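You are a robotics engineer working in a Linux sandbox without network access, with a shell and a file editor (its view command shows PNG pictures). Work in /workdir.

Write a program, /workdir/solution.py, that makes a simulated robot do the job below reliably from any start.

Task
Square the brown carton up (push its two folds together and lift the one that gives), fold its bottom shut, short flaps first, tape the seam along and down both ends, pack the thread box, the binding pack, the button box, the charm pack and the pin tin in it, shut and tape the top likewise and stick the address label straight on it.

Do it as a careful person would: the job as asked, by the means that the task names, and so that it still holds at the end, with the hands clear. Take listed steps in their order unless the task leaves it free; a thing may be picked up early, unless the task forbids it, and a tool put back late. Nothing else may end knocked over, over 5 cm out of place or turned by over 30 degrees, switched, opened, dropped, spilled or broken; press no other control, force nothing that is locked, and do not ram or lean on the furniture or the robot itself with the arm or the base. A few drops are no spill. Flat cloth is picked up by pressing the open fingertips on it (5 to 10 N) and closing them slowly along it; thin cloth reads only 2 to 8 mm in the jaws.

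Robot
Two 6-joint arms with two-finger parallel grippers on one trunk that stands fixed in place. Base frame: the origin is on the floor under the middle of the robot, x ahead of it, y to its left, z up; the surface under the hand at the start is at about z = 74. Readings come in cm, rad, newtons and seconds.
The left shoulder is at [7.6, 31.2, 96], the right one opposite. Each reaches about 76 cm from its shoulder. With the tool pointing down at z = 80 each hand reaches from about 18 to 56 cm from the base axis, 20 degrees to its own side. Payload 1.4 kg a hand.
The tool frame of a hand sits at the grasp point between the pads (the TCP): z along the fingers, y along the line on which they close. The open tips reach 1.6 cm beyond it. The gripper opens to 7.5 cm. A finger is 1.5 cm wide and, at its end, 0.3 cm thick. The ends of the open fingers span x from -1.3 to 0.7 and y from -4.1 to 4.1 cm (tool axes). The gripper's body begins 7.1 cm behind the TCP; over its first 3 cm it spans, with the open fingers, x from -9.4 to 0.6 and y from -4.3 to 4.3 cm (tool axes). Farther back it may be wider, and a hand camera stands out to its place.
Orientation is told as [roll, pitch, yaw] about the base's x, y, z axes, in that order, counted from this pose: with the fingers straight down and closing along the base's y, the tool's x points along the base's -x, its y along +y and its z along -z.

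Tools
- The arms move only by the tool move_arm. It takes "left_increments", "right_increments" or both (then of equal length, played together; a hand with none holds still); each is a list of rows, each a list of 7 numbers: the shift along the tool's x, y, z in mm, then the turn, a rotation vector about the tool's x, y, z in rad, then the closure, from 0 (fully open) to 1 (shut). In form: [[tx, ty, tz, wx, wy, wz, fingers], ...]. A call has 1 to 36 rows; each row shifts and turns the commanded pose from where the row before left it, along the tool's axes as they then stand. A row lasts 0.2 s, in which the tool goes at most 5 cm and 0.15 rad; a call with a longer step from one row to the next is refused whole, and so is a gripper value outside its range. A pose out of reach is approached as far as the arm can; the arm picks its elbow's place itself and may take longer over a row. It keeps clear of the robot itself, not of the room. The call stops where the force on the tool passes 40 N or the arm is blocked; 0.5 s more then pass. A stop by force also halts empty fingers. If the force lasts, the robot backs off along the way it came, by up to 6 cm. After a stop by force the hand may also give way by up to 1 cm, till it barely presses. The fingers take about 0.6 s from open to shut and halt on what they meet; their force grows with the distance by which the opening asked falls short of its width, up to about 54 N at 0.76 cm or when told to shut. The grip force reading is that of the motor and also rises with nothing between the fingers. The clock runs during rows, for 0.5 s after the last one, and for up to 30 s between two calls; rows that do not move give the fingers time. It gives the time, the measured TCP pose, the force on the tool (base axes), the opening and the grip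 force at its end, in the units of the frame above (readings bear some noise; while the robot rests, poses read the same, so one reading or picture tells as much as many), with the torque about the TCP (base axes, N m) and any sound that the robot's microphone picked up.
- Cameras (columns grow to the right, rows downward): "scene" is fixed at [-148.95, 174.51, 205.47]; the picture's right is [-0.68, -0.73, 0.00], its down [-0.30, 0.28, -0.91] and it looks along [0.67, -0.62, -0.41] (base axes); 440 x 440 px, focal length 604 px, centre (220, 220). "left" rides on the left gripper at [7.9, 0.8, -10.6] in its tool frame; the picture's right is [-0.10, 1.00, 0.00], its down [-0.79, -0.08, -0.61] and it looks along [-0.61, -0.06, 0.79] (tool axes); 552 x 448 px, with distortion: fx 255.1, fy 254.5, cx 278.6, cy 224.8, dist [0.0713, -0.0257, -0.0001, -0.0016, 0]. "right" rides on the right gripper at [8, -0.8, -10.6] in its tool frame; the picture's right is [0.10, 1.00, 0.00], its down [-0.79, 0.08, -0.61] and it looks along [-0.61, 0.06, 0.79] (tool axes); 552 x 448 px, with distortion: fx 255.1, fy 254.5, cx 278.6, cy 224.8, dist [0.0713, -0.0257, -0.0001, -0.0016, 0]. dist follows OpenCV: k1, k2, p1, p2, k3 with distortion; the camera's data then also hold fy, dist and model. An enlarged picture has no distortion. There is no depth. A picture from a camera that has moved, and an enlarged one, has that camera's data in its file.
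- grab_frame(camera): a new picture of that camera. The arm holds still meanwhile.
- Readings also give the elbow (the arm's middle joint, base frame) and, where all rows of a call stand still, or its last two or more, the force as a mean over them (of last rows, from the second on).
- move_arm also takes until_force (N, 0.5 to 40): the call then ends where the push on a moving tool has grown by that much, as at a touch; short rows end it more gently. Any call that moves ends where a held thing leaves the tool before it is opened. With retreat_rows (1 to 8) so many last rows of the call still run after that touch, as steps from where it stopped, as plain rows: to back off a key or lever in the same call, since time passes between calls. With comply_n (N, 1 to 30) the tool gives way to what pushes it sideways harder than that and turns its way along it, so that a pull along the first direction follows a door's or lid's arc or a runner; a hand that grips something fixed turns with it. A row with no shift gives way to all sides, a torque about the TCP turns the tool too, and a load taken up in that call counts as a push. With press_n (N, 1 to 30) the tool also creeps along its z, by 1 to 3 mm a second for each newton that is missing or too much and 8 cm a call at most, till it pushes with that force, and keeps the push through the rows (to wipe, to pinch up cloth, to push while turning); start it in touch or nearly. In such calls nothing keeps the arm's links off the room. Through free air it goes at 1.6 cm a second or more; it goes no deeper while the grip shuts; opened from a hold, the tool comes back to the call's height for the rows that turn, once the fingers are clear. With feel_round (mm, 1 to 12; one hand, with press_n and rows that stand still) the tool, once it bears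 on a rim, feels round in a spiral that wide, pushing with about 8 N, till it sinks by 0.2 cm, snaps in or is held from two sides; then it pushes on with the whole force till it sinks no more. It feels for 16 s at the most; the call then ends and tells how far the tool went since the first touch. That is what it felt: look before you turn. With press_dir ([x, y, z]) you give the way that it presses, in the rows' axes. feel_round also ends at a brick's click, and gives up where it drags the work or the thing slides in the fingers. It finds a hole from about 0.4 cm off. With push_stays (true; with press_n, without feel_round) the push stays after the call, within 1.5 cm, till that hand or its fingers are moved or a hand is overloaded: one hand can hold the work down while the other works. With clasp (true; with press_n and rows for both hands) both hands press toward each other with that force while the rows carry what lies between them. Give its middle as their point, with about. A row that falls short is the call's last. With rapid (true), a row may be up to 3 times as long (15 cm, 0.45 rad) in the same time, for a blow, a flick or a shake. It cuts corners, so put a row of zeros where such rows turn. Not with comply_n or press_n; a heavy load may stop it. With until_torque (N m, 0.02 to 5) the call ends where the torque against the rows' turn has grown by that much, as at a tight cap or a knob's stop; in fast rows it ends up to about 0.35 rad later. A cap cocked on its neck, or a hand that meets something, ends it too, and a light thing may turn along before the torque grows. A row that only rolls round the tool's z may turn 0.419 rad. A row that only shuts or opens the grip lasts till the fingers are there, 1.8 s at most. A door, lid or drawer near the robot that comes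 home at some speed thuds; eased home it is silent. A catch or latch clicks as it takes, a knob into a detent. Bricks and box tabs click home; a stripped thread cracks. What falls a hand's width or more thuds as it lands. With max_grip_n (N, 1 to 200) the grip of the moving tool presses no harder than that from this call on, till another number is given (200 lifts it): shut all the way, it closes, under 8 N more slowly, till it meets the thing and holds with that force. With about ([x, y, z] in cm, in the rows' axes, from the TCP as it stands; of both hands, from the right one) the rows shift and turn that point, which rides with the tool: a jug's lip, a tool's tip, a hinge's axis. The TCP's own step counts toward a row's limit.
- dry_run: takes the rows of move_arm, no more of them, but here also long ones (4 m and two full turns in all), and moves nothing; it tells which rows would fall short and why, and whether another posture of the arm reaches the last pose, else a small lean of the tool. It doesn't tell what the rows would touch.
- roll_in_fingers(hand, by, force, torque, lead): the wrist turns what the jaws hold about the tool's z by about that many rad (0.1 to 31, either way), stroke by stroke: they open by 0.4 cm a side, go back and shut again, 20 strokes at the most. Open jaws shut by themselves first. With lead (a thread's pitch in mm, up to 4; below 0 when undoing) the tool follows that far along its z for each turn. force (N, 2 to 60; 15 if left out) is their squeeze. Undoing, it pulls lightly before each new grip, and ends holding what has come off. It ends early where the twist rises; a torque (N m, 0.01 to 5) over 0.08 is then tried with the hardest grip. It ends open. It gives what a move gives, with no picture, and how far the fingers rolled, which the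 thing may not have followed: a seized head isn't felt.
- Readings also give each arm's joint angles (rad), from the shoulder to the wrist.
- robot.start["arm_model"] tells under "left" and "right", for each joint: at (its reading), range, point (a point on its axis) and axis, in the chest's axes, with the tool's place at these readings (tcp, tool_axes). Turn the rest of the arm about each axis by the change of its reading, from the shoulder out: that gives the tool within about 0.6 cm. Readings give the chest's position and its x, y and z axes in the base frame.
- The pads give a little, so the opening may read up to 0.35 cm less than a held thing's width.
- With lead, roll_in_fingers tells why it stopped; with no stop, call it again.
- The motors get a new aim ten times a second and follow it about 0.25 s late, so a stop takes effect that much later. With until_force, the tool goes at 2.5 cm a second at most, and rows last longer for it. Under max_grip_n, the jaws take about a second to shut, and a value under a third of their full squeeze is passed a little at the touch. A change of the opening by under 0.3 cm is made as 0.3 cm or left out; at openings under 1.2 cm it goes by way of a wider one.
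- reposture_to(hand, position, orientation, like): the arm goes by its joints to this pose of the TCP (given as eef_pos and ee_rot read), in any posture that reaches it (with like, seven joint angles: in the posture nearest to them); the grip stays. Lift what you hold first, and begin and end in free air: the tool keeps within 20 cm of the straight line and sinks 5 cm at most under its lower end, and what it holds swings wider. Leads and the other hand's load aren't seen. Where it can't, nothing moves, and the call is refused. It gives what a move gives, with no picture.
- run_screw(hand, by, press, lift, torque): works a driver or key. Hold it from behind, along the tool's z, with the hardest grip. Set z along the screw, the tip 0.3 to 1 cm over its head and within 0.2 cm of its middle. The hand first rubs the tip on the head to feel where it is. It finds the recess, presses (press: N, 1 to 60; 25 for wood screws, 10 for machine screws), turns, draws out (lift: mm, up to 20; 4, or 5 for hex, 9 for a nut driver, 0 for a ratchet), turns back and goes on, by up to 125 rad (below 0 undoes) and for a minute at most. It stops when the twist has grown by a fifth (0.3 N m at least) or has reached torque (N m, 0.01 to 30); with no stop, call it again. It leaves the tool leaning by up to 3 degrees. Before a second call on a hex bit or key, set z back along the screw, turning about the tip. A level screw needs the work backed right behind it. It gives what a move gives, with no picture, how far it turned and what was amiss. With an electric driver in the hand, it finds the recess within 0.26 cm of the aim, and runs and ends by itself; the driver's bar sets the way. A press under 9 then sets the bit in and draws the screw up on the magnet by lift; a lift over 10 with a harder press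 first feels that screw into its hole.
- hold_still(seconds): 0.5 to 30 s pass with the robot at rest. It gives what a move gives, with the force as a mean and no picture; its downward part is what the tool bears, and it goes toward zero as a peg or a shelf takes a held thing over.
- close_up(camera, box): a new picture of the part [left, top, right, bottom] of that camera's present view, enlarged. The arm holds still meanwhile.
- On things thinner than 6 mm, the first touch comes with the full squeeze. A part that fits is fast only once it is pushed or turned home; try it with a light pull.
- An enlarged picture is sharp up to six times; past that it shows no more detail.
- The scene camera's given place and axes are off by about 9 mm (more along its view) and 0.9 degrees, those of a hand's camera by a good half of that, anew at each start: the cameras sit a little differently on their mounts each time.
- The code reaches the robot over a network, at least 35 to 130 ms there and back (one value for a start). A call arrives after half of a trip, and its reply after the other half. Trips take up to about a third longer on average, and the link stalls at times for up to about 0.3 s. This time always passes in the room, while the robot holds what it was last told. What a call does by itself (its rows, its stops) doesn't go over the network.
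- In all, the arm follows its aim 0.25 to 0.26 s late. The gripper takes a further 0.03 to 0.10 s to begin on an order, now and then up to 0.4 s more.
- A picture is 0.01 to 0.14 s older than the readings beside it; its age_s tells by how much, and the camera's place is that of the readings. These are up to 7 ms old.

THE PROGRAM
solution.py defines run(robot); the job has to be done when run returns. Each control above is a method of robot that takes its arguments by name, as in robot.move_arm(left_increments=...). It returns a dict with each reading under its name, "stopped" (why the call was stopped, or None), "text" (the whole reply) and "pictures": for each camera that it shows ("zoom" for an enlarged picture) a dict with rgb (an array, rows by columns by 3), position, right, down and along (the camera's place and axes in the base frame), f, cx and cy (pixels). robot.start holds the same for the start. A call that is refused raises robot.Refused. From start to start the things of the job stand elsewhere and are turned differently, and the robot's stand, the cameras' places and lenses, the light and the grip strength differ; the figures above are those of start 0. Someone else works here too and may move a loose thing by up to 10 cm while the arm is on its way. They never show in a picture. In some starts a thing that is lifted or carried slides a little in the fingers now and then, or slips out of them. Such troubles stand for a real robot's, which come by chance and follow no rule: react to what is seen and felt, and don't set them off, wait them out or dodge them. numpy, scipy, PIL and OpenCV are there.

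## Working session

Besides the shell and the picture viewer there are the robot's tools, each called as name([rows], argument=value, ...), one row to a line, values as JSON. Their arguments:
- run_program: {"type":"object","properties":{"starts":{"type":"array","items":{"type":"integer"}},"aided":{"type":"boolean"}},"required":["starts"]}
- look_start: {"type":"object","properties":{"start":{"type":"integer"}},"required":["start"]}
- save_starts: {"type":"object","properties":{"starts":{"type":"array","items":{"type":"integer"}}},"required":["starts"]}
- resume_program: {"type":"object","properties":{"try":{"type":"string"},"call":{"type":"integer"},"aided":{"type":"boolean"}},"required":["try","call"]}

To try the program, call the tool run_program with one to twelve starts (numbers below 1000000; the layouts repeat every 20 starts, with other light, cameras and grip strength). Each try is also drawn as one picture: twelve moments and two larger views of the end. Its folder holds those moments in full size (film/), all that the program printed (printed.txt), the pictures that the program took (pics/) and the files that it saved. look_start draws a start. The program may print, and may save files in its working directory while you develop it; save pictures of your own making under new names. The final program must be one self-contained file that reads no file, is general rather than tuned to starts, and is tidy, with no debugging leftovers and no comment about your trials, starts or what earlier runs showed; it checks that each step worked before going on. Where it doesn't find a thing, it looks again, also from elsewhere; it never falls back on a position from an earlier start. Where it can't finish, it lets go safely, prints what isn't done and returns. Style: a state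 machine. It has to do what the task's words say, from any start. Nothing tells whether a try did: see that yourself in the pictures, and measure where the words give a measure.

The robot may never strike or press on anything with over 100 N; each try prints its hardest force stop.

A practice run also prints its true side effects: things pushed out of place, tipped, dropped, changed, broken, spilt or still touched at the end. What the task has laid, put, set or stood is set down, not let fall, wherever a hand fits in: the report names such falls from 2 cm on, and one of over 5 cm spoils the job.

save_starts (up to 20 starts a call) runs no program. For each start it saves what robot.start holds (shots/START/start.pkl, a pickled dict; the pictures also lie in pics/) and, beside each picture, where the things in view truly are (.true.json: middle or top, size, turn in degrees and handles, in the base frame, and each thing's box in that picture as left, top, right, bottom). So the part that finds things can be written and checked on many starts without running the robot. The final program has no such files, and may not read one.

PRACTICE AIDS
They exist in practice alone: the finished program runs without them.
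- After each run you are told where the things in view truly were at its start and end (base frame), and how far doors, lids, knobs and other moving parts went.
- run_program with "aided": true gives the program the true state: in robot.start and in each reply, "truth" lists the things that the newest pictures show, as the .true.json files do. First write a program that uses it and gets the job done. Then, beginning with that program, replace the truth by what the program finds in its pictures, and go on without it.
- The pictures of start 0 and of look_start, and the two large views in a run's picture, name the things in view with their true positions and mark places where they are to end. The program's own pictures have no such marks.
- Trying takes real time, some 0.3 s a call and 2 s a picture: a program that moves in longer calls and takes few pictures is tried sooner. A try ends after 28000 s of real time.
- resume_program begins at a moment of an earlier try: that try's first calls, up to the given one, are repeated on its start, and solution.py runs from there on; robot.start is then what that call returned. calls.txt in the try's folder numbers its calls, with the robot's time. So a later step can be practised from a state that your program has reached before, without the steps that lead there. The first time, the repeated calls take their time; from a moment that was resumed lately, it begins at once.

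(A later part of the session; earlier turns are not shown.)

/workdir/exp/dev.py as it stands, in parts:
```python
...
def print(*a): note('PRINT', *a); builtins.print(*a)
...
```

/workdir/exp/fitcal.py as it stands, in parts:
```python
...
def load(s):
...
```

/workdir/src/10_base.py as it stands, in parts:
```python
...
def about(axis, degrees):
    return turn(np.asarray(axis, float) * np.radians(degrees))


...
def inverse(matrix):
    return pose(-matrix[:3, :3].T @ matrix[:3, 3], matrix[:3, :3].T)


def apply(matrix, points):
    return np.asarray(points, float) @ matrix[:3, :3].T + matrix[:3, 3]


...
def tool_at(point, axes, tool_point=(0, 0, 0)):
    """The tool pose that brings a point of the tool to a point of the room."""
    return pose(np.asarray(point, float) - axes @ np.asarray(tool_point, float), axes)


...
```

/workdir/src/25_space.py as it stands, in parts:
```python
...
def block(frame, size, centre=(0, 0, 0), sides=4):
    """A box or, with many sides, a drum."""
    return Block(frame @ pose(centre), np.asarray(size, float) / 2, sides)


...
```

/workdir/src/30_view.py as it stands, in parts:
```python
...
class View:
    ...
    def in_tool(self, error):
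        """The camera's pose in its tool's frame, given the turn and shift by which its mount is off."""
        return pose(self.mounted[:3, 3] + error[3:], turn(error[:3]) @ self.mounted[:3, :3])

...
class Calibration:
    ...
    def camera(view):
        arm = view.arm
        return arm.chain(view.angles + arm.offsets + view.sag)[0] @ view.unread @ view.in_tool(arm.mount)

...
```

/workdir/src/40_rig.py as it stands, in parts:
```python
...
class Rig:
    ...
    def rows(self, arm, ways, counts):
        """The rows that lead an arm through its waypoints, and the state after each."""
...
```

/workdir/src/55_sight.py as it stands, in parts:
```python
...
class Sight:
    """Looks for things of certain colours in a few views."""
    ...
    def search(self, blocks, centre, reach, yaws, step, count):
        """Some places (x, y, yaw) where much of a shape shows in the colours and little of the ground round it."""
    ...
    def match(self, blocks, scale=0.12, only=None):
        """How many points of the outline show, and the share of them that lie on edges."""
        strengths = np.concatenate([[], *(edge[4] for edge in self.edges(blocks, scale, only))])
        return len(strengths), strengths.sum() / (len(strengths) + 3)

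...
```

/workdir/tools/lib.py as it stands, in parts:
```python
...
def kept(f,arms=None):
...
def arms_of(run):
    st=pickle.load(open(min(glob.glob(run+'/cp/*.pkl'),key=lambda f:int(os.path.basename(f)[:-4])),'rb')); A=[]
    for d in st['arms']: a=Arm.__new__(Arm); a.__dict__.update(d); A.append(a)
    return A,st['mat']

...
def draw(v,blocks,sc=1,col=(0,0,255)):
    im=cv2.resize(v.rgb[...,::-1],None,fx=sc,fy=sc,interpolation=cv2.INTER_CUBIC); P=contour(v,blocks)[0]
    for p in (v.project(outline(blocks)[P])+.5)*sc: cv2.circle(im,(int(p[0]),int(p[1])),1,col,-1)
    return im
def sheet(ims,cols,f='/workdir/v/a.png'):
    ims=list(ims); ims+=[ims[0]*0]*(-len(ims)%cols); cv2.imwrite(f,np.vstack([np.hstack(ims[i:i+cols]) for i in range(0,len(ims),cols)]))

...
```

View /workdir/v/a.png

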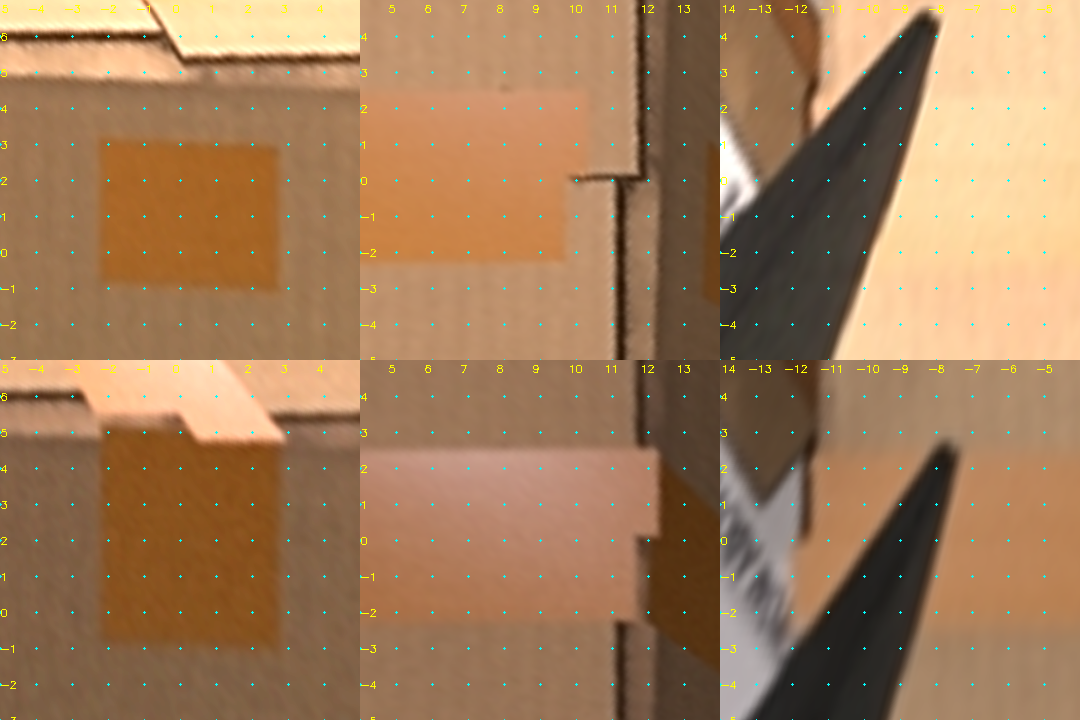

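```bash
cd /workdir && python3 - <<'E'
import glob,re
for f in sorted(glob.glob('runs/06[345]_*/log.txt')):
    L=open(f).read().split('\n'); rows=[[]]
    for l in L:
        if ' shut (' in l: rows.append([])
        m=re.search(r'roll \((\S+) (\S+) \S+\) \((\S+) (\S+) (\S+)\).* (\S+)$',l)
        if m and (m[1]=='10' or m[1]=='13.05' and float(m[2])>1.5 ): rows[-1].append('%.1f/%.1f/%.1f/%.0f'%(float(m[3]),float(m[4]),float(m[5]),float(m[6])))
        if 'snap' in l and rows[-1] and len(rows[-1])<3: rows[-1].append('SNAP')
    for r in rows:
        if r: print(f[5:8],f[14:16],' '.join(r[:6]))
E
```

```text
063 0/ 10.5/-0.1/6.1/2 12.6/-0.6/5.1/2 12.7/-0.9/5.1/2 12.6/-0.9/5.2/2
063 0/ 10.4/-0.1/6.1/2 8.1/2.2/5.7/2
063 12 10.6/-0.1/6.2/2 12.9/0.4/3.2/2 SNAP
063 12 10.6/-0.2/6.2/2 13.2/0.3/3.0/2 SNAP
063 2/ 10.0/0.0/6.8/2 12.7/0.3/3.4/2 SNAP
063 2/ 10.1/-0.1/6.7/2 13.0/-0.1/3.6/2 SNAP
063 3/ 10.5/-0.1/6.3/2 12.8/-0.6/5.2/2 12.8/-0.8/5.2/2 12.8/-0.8/5.2/2
063 4/ 10.4/-0.1/6.2/2 12.7/0.8/3.1/2 SNAP
063 4/ 10.3/-0.1/6.2/2 13.2/0.4/2.7/2 SNAP
063 6/ 10.1/-0.0/6.5/2 12.9/0.2/3.1/2 SNAP
063 6/ 10.2/-0.1/6.3/2 8.1/2.3/6.0/2
063 7/ 10.4/-0.1/6.4/2 12.8/0.6/3.1/2 SNAP
063 7/ 10.7/-0.2/6.3/2 13.1/0.7/2.9/2 SNAP
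064 12 10.5/-0.1/6.3/47 13.4/0.3/2.3/41 13.3/0.1/1.9/41
065 10 10.5/-0.1/6.5/47 13.1/0.4/2.3/40 12.6/0.6/1.9/39
065 10 10.7/-0.1/6.5/47 13.2/0.6/2.4/40 13.1/0.5/1.9/40
065 11 10.0/0.1/6.6/46 13.2/0.0/2.4/40 12.8/0.3/1.8/40
065 11 10.2/-0.3/6.5/46 13.2/0.0/2.5/40 13.1/-0.1/1.8/41
065 13 10.5/-0.2/6.2/46 13.1/0.4/2.3/40 12.5/0.5/1.6/39
065 13 10.5/-0.4/6.2/47 13.1/0.4/2.1/40 13.0/0.2/1.5/40
065 14 10.5/-0.1/6.2/46 13.3/0.3/2.1/40 12.7/0.4/1.5/40
065 14 10.7/-0.2/6.2/46 13.3/0.1/1.9/41 13.3/0.0/1.5/40
065 15 10.2/0.0/6.4/46 13.2/0.3/2.6/40 12.7/0.5/1.9/39
065 15 10.1/-0.1/6.5/45 13.2/0.4/2.1/40 13.2/0.3/1.7/40
065 20 10.2/-0.1/6.5/46 13.1/0.1/2.3/40 12.7/0.4/1.7/40
065 20 10.2/-0.2/6.5/46 13.3/0.1/2.4/41 13.2/0.1/1.9/40
065 21 10.3/0.0/6.4/46 13.4/0.4/1.9/41 SNAP 12.8/0.6/1.8/40
065 21 10.8/-0.1/6.4/47 13.5/0.5/1.9/41 13.4/0.4/1.6/41
065 23 10.5/-0.1/6.3/46 13.2/0.2/2.3/40 12.9/0.4/1.7/39
065 23 10.6/-0.1/6.5/46 13.4/0.3/2.1/40 13.3/0.3/1.8/40
065 26 10.5/-0.2/6.6/46 13.3/0.5/2.5/40 13.2/0.4/1.8/40
065 8/ 10.3/-0.1/6.5/46 13.1/0.3/2.3/40 12.6/0.3/2.1/39
065 8/ 10.3/-0.2/6.4/46 13.0/0.1/2.4/40 13.0/0.1/1.7/40
```

```bash
cd /workdir && cat > /tmp/t.py <<'E'
exec(open('/workdir/tools/lib.py').read())
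ims=[]
HELD=[block(np.eye(4),(12.8,1.85,3),(-8.8,-1.75,0)),block(np.eye(4),(10.6,10.6,4.7),(3.6,.95,.2),24),block(np.eye(4),(7.6,7.6,0.1),(3.6,.95,2.6),24)]
for s,fs in ((26,('183_gunup','233_gundown')),(10,('035_gunup',)),):
    run='runs/065_start%d'%s; A=arms_of(run)[0]
    for f in fs:
        d=kept(run+'/k/%s.pkl'%f,A); v=d['views'][0]; F=v.camera@inverse(v.in_tool(A[1].mount))@d['own']
        ims.append(draw(v,[b._replace(frame=F@b.frame) for b in HELD],1.2)[:400])
sheet(ims,2)
E
python3 /tmp/t.py
```

```text
(no output)
```

View /workdir/v/a.png

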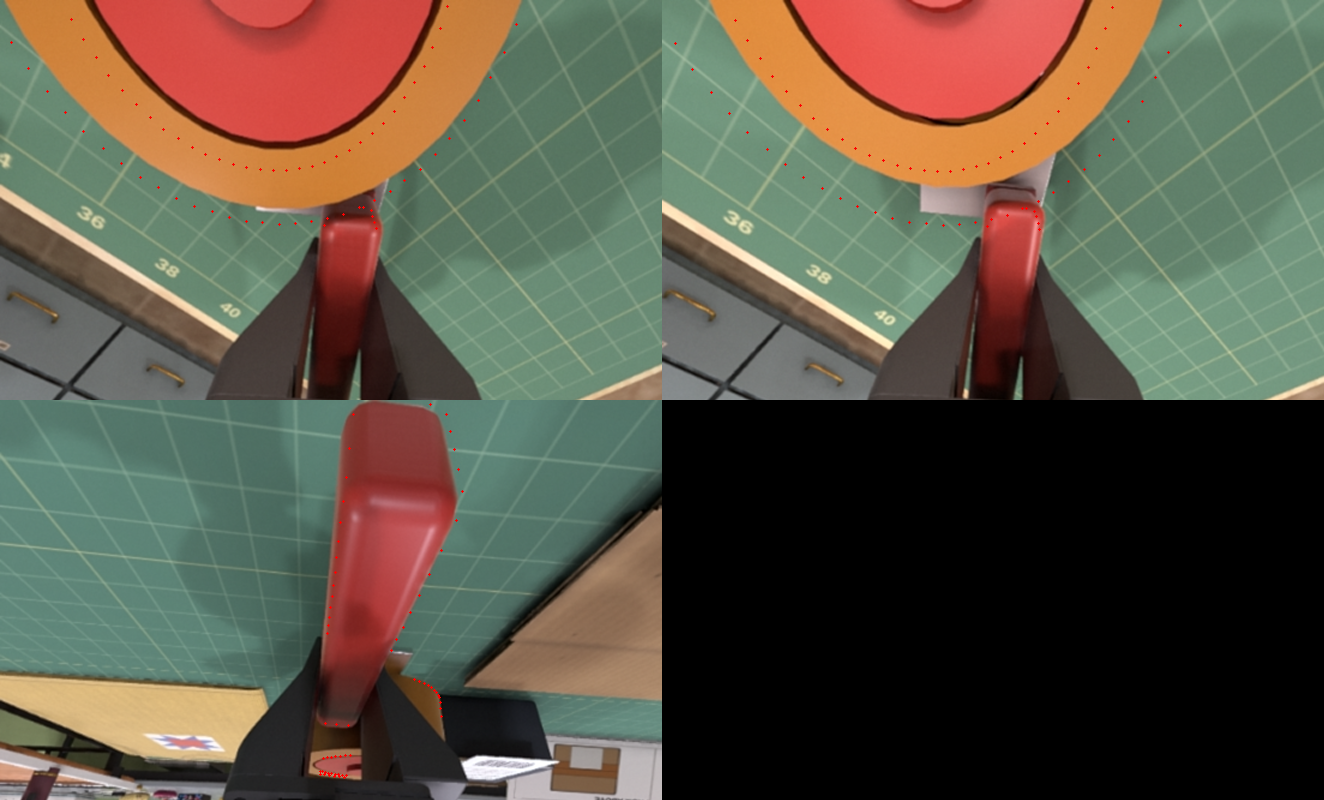

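```bash
cd /workdir && cat > /tmp/t.py <<'E'
exec(open('/workdir/tools/lib.py').read())
R=[];ims=[]
def model(p): return [block(np.eye(4),(12.8,p[5],p[4]),(-8.8+p[6],-1.75,0)),block(np.eye(4),(2*p[0],2*p[0],p[1]+2.2),(p[7],p[8],(p[1]-2.2)/2),32),block(np.eye(4),(2*p[2],2*p[2],0.1),(p[7],p[8],p[3]),32)]
p0=np.array([5.3,2.3,3.45,2.4,3,1.85,0,3.6,.95])
for run in sorted(glob.glob('runs/065_*')):
    A=arms_of(run)[0]; off=pickle.load(open(glob.glob(run+'/cp/*.pkl')[0],'rb'))['off']
    for f in sorted(glob.glob(run+'/k/*gunup.pkl'))[1:3]:
        d=kept(f,A); v=d['views'][0]
        if not np.allclose(d['own'],inverse(BACKHAND)): continue
        F=v.camera@inverse(v.in_tool(A[1].mount))@d['own']
        s=Sight([v],GUN.colours); only=np.ones(9999,bool)
        sh=lambda p:[b._replace(frame=F@b.frame) for b in model(p)]
        p=s.fit(sh,p0,(.01,.5,.3,.5,.01,.01,.5,.5,.3),(.3,.2,.15,.1,.07,.05,.05),only); R.append(p)
        if len(ims)<2: ims.append(draw(v,sh(p),1.2)[:400])
print(np.array(R)); print(np.median(R,0)); sheet(ims,2)
E
python3 /tmp/t.py
```

```text
Traceback (most recent call last):
  File "/tmp/t.py", line 13, in <module>
    p=s.fit(sh,p0,(.01,.5,.3,.5,.01,.01,.5,.5,.3),(.3,.2,.15,.1,.07,.05,.05),only); R.append(p)
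  File "/workdir/src/55_sight.py", line 162, in fit
    nudged = np.array([outline(shape(values + 0.01 * step)) for step in (0 * spread, *np.diag(spread))])
ValueError: setting an array element with a sequence. The requested array has an inhomogeneous shape after 1 dimensions. The detected shape was (10,) + inhomogeneous part.
```

View /workdir/v/a.png

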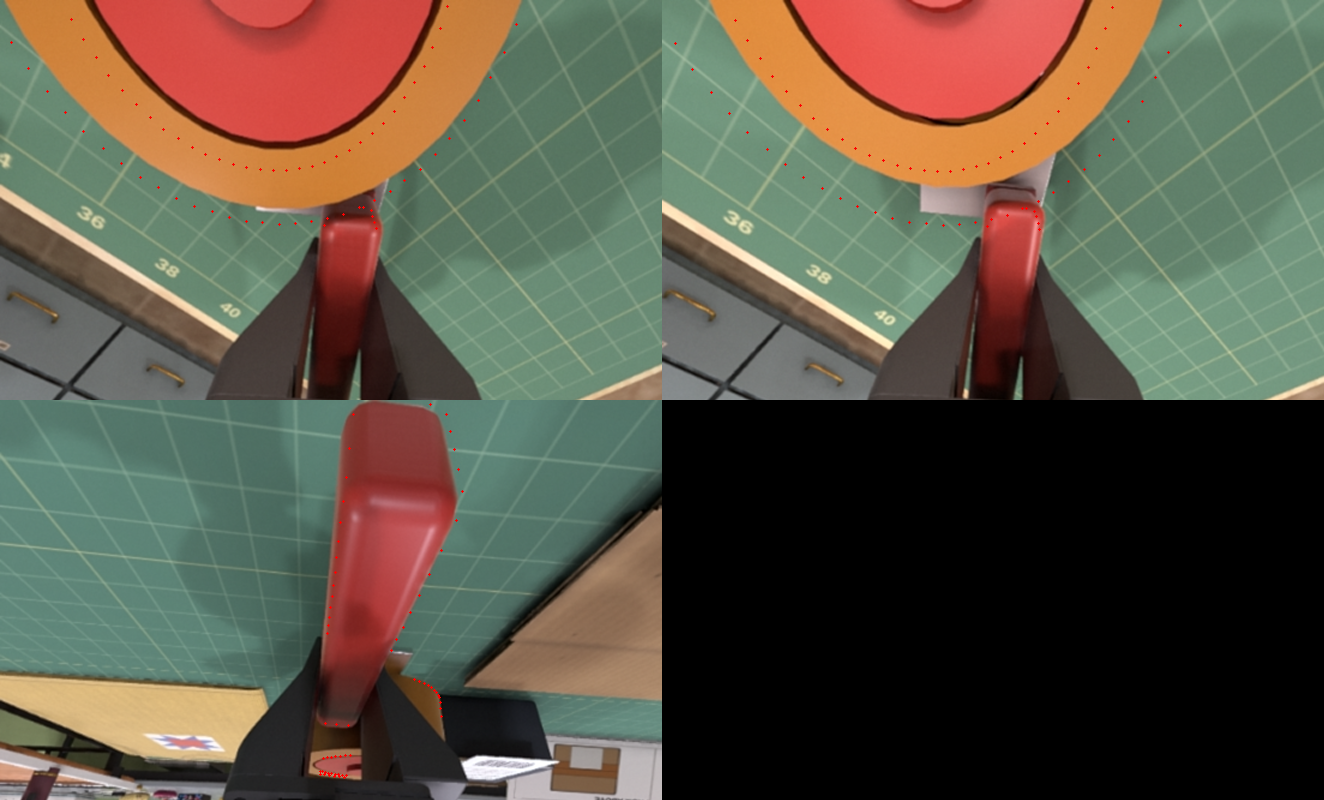

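```bash
cd /workdir && cat > /tmp/t.py <<'E'
exec(open('/workdir/tools/lib.py').read())
ims=[]; VS=[]
for run in sorted(glob.glob('runs/065_*')):
    A=arms_of(run)[0]
    for f in sorted(glob.glob(run+'/k/*gunup.pkl'))[1:3]:
        d=kept(f,A); v=d['views'][0]
        if np.allclose(d['own'],inverse(BACKHAND)): VS.append((v,v.camera@inverse(v.in_tool(A[1].mount))@d['own']))
for r0,r1 in ((5.3,3.45),(5.3,3.7),(5.1,3.6)):
    def model(p): return [block(np.eye(4),(12.8,1.85,3),(-8.8+p[0],-1.75+p[1],0)),block(np.eye(4),(2*r0,2*r0,4.7),p[2:5],32),block(np.eye(4),(2*r1,2*r1,0.1),p[5:8],32)]
    R=[]
    for v,F in VS:
        s=Sight([v],GUN.colours); only=np.ones(9999,bool); sh=lambda p:[b._replace(frame=F@b.frame) for b in model(p)]
        p=s.fit(sh,(0,0,3.6,.95,0,3.6,.95,2.4),(.5,)*8,(.3,.2,.15,.1,.07,.05,.05),only); R.append(np.r_[p,s.match(sh(p),.04,only)])
        if len(R)==1: ims.append(draw(v,sh(p),.8)[:300])
    print(r0,r1,np.median(R,0),np.std(R,0))
sheet(ims,3)
E
python3 /tmp/t.py
```

```text
5.3 3.45 [ 0.14 -0.07  3.85  0.92  0.    3.71  0.83  2.54 71.    0.8 ] [0.13 0.08 0.12 0.08 0.16 0.1  0.07 0.13 8.78 0.06]
5.3 3.7 [ 0.14 -0.07  3.85  0.92  0.    3.76  0.95  2.4  67.    0.79] [ 0.13  0.08  0.12  0.08  0.16  0.15  0.07  0.09 14.18  0.06]
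5.1 3.6 [ 0.08 -0.08  3.8   0.85  0.34  3.6   0.95  2.4  46.    0.74] [0.12 0.07 0.12 0.08 0.16 0.01 0.   0.01 6.58 0.06]
```

View /workdir/v/a.png

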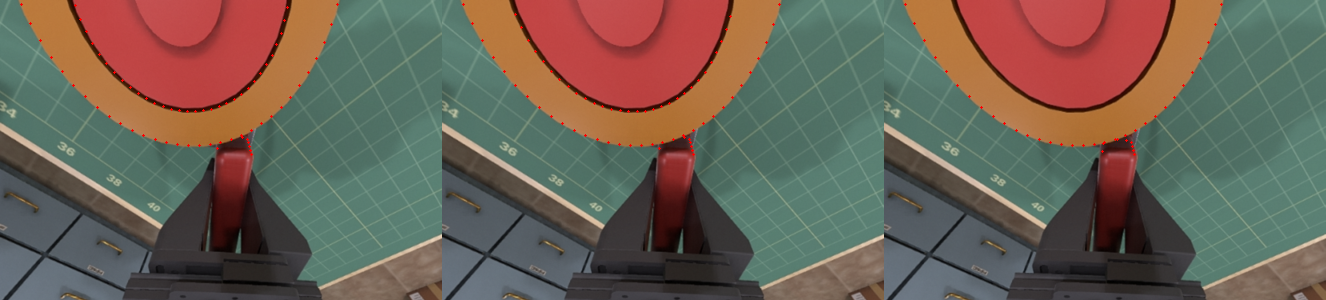

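```bash
cd /workdir && cat > /tmp/t.py <<'E'
exec(open('/workdir/tools/lib.py').read())
M=[block(np.eye(4),(12.6,1.85,3),(-8.8,-1.75,0)),block(np.eye(4),(10.6,10.6,4.7),(3.7,.93,.1),32)]
HUB=[block(np.eye(4),(6.9,6.9,0.1),(3.6,.88,2.6),32)]
def slid(p): return tool_at(BACKHAND[:3,3]+p[:3],about(Y,p[3])@about(Z,p[4]),BACKHAND[:3,3])
def fit(v,T,p,model):
    s=Sight([v],GUN.colours); only=np.ones(9999,bool); sh=lambda p:[b._replace(frame=T@slid(p)@b.frame) for b in model]
    p=s.fit(sh,p,(1,.1,1,8,1.5),(.5,.35,.25,.15,.1,.07,.05,.05),only); return p,s.match(sh(p),.05,only)
for run in sorted(glob.glob('runs/065_*'))+['runs/064_start12']:
    A=arms_of(run)[0]; out=[[],[]]
    for f in sorted(glob.glob(run+'/k/*gun*.pkl')+glob.glob(run+'/k/*side.pkl')):
        d=kept(f,A); v=d['views'][0]
        if 'own' in d and not np.allclose(d['own'],inverse(BACKHAND)): continue
        T=v.camera@inverse(v.in_tool(A[1].mount))@inverse(BACKHAND)
        for k,model in enumerate((M,M+HUB)):
            t0=time.time()
            if 'gunup' in f: p,q=fit(v,T,np.zeros(5),model); ref=globals()['ref%d'%k]=p
            else:
                ref=globals()['ref%d'%k]; p,q=fit(v,T,ref,model); out[k].append('%s %s q%.2f'%((p-ref)[[0,2,3,4]].round(1),(apply(slid(p),ROLLER)-apply(slid(ref),ROLLER)).round(1),q[1]))
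    for o in out: print(run[-2:],' | '.join(o[:3]))
print(time.time()-t0)
E
python3 /tmp/t.py
```

```text
10 [ 0.1 -0.1 -0.8 -0.3] [ 0.  -0.1  0.2] q0.85 | [-0.1  0.8  5.7 -0.9] [-0.2 -0.3 -1.1] q0.23 | [-0.1  0.9  5.5 -1.3] [-0.3 -0.4 -1. ] q0.25
10 [ 0.  -0.1 -0.5 -0.4] [ 0.  -0.1  0.1] q0.86 | [ 0.2  0.1 -1.4 -1.4] [ 0.  -0.4  0.6] q0.17 | [ 0.1  0.1 -0.8 -1.1] [ 0.  -0.3  0.4] q0.17
11 [-0.1  0.  -0.2 -0.6] [-0.1 -0.2  0.1] q0.73 | [-0.8 -0.3  5.  -0. ] [-0.7 -0.1 -2. ] q0.20 | [-0.5 -0.1  3.3 -0.3] [-0.4 -0.2 -1.2] q0.22
11 [-0.1  0.   0.  -0.6] [-0.1 -0.2  0. ] q0.80 | [-0.6 -0.1  3.9 -0.8] [-0.6 -0.2 -1.4] q0.21 | [-0.4 -0.2  2.2 -0.1] [-0.4 -0.1 -0.9] q0.19
13 [ 0.1 -0.2  1.6  0.6] [ 0.2  0.2 -0.8] q0.68 | [-0.4  0.3  3.4 -0.1] [-0.4 -0.  -0.8] q0.22 | [-0.3  0.5  5.  -0.2] [-0.5 -0.1 -1.1] q0.28
13 [ 0.2 -0.2  1.8  0.5] [ 0.2  0.2 -0.8] q0.76 | [-0.1  0.3  0.7 -0.3] [-0.1 -0.   0. ] q0.25 | [-0.3  0.5  5.5  0.7] [-0.4  0.2 -1.4] q0.24
14 [ 0.  -0.1 -0.3 -0.2] [ 0.  -0.1  0. ] q0.65 | [-0.5 -0.7 -3.2 -0.5] [-0.6 -0.1  0.4] q0.17 | [-0.5 -0.5 -1.7 -0.3] [-0.5 -0.1  0. ] q0.19
14 [ 0.  -0.   0.1 -0.2] [ 0.  -0.1 -0.1] q0.76 | [-0.4 -0.4 -2.3 -0.3] [-0.5 -0.1  0.4] q0.24 | [-0.5 -0.5 -0.5 -0.1] [-0.5 -0.  -0.4] q0.21
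15 [-0.1 -0.1 -1.   0. ] [-0.1  0.   0.2] q0.82 | [-0.4 -0.1 -0.7 -1. ] [-0.5 -0.4  0.1] q0.20 | [-0.3  0.3  4.1 -0.7] [-0.4 -0.3 -1.1] q0.22
15 [-0.1 -0.1 -0.9  0.3] [-0.1  0.1  0.2] q0.82 | [ 0.2  0.3 -0.6 -1.1] [ 0.1 -0.4  0.5] q0.22 | [ 0.2  0.4 -0.7 -1.2] [ 0.1 -0.4  0.6] q0.23
20 [ 0.1  0.  -0.3 -0.1] [ 0.1 -0.1  0.1] q0.81 | [-0.5 -0.7 -2.2 -0.6] [-0.5 -0.1  0. ] q0.23 | [-0.3 -0.7 -2.7 -0.3] [-0.3 -0.   0.2] q0.22
20 [ 0.1 -0.  -0.5 -0.1] [ 0.1 -0.1  0.2] q0.83 | [ 0.1  0.  -2.8 -0.6] [-0.  -0.2  0.9] q0.27 | [ 0.1  0.1 -2.3 -0.3] [-0.  -0.1  0.8] q0.27
21 [ 0.   0.1 -0.  -0. ] [ 0.  -0.   0.1] q0.81 | [ 0.4  0.6 -2.5 -0.7] [ 0.4 -0.1  1.5] q0.21 | [ 0.4  0.6 -2.2 -0.4] [ 0.4 -0.1  1.3] q0.21
21 [-0.   0.1  0.4  0. ] [-0. -0. -0.] q0.88 | [-0.2  0.7  5.2 -0.7] [-0.3 -0.2 -1. ] q0.21 | [-0.3  0.8  7.4 -0.3] [-0.5 -0.1 -1.7] q0.20
23 [ 0.  -0.  -0.2  0.2] [0.  0.1 0. ] q0.70 | [-0.2 -0.4 -3.1 -0.4] [-0.3 -0.1  0.6] q0.16 | [-0.3 -0.1 -0.1 -0.4] [-0.4 -0.1 -0.1] q0.16
23 [ 0.  -0.1 -0.6  0.3] [0.  0.1 0.1] q0.76 | [ 0.3 -0.1 -5.6 -0.8] [-0.  -0.3  1.7] q0.22 | [ 0.4 -0.2 -6.2 -0.7] [-0.  -0.2  1.8] q0.21
26 [ 0.1 -0.3  6.4  0.1] [ 0.   0.  -2.4] q0.75
26 [ 0.2 -0.6  4.  -0.1] [ 0.3 -0.  -1.9] q0.85
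t8 [-0.   0.2  1.5 -0.3] [-0.  -0.1 -0.4] q0.85 | [-0.5  0.1 -0.4  0.1] [-0.5 -0.   0.2] q0.27 | [-0.5 -0.6 -3.   0.8] [-0.5  0.2  0.4] q0.27
t8 [ 0.1 -0.2 -0.7  0.1] [ 0.  -0.   0.1] q0.88 | [-0.4  0.1 -0.4 -0.2] [-0.4 -0.1  0.2] q0.19 | [-0.4  0.1  1.   0.9] [-0.4  0.2 -0.3] q0.21
12 [-0.1  0.6  4.9 -0.3] [-0.2 -0.1 -1. ] q0.86 | [-0.1  0.6  5.2 -0.2] [-0.2 -0.1 -1.1] q0.80 | [-0.1  0.7  5.3 -0.6] [-0.2 -0.2 -1.1] q0.79
12 [ 0.2 -0.3 -2.6  0.3] [0.1 0.1 0.5] q0.82 | [ 0.2 -0.4 -2.9  0.2] [0.  0.  0.6] q0.82 | [ 0.2 -0.3 -2.8  0. ] [ 0.  -0.1  0.7] q0.80
0.03624105453491211
```

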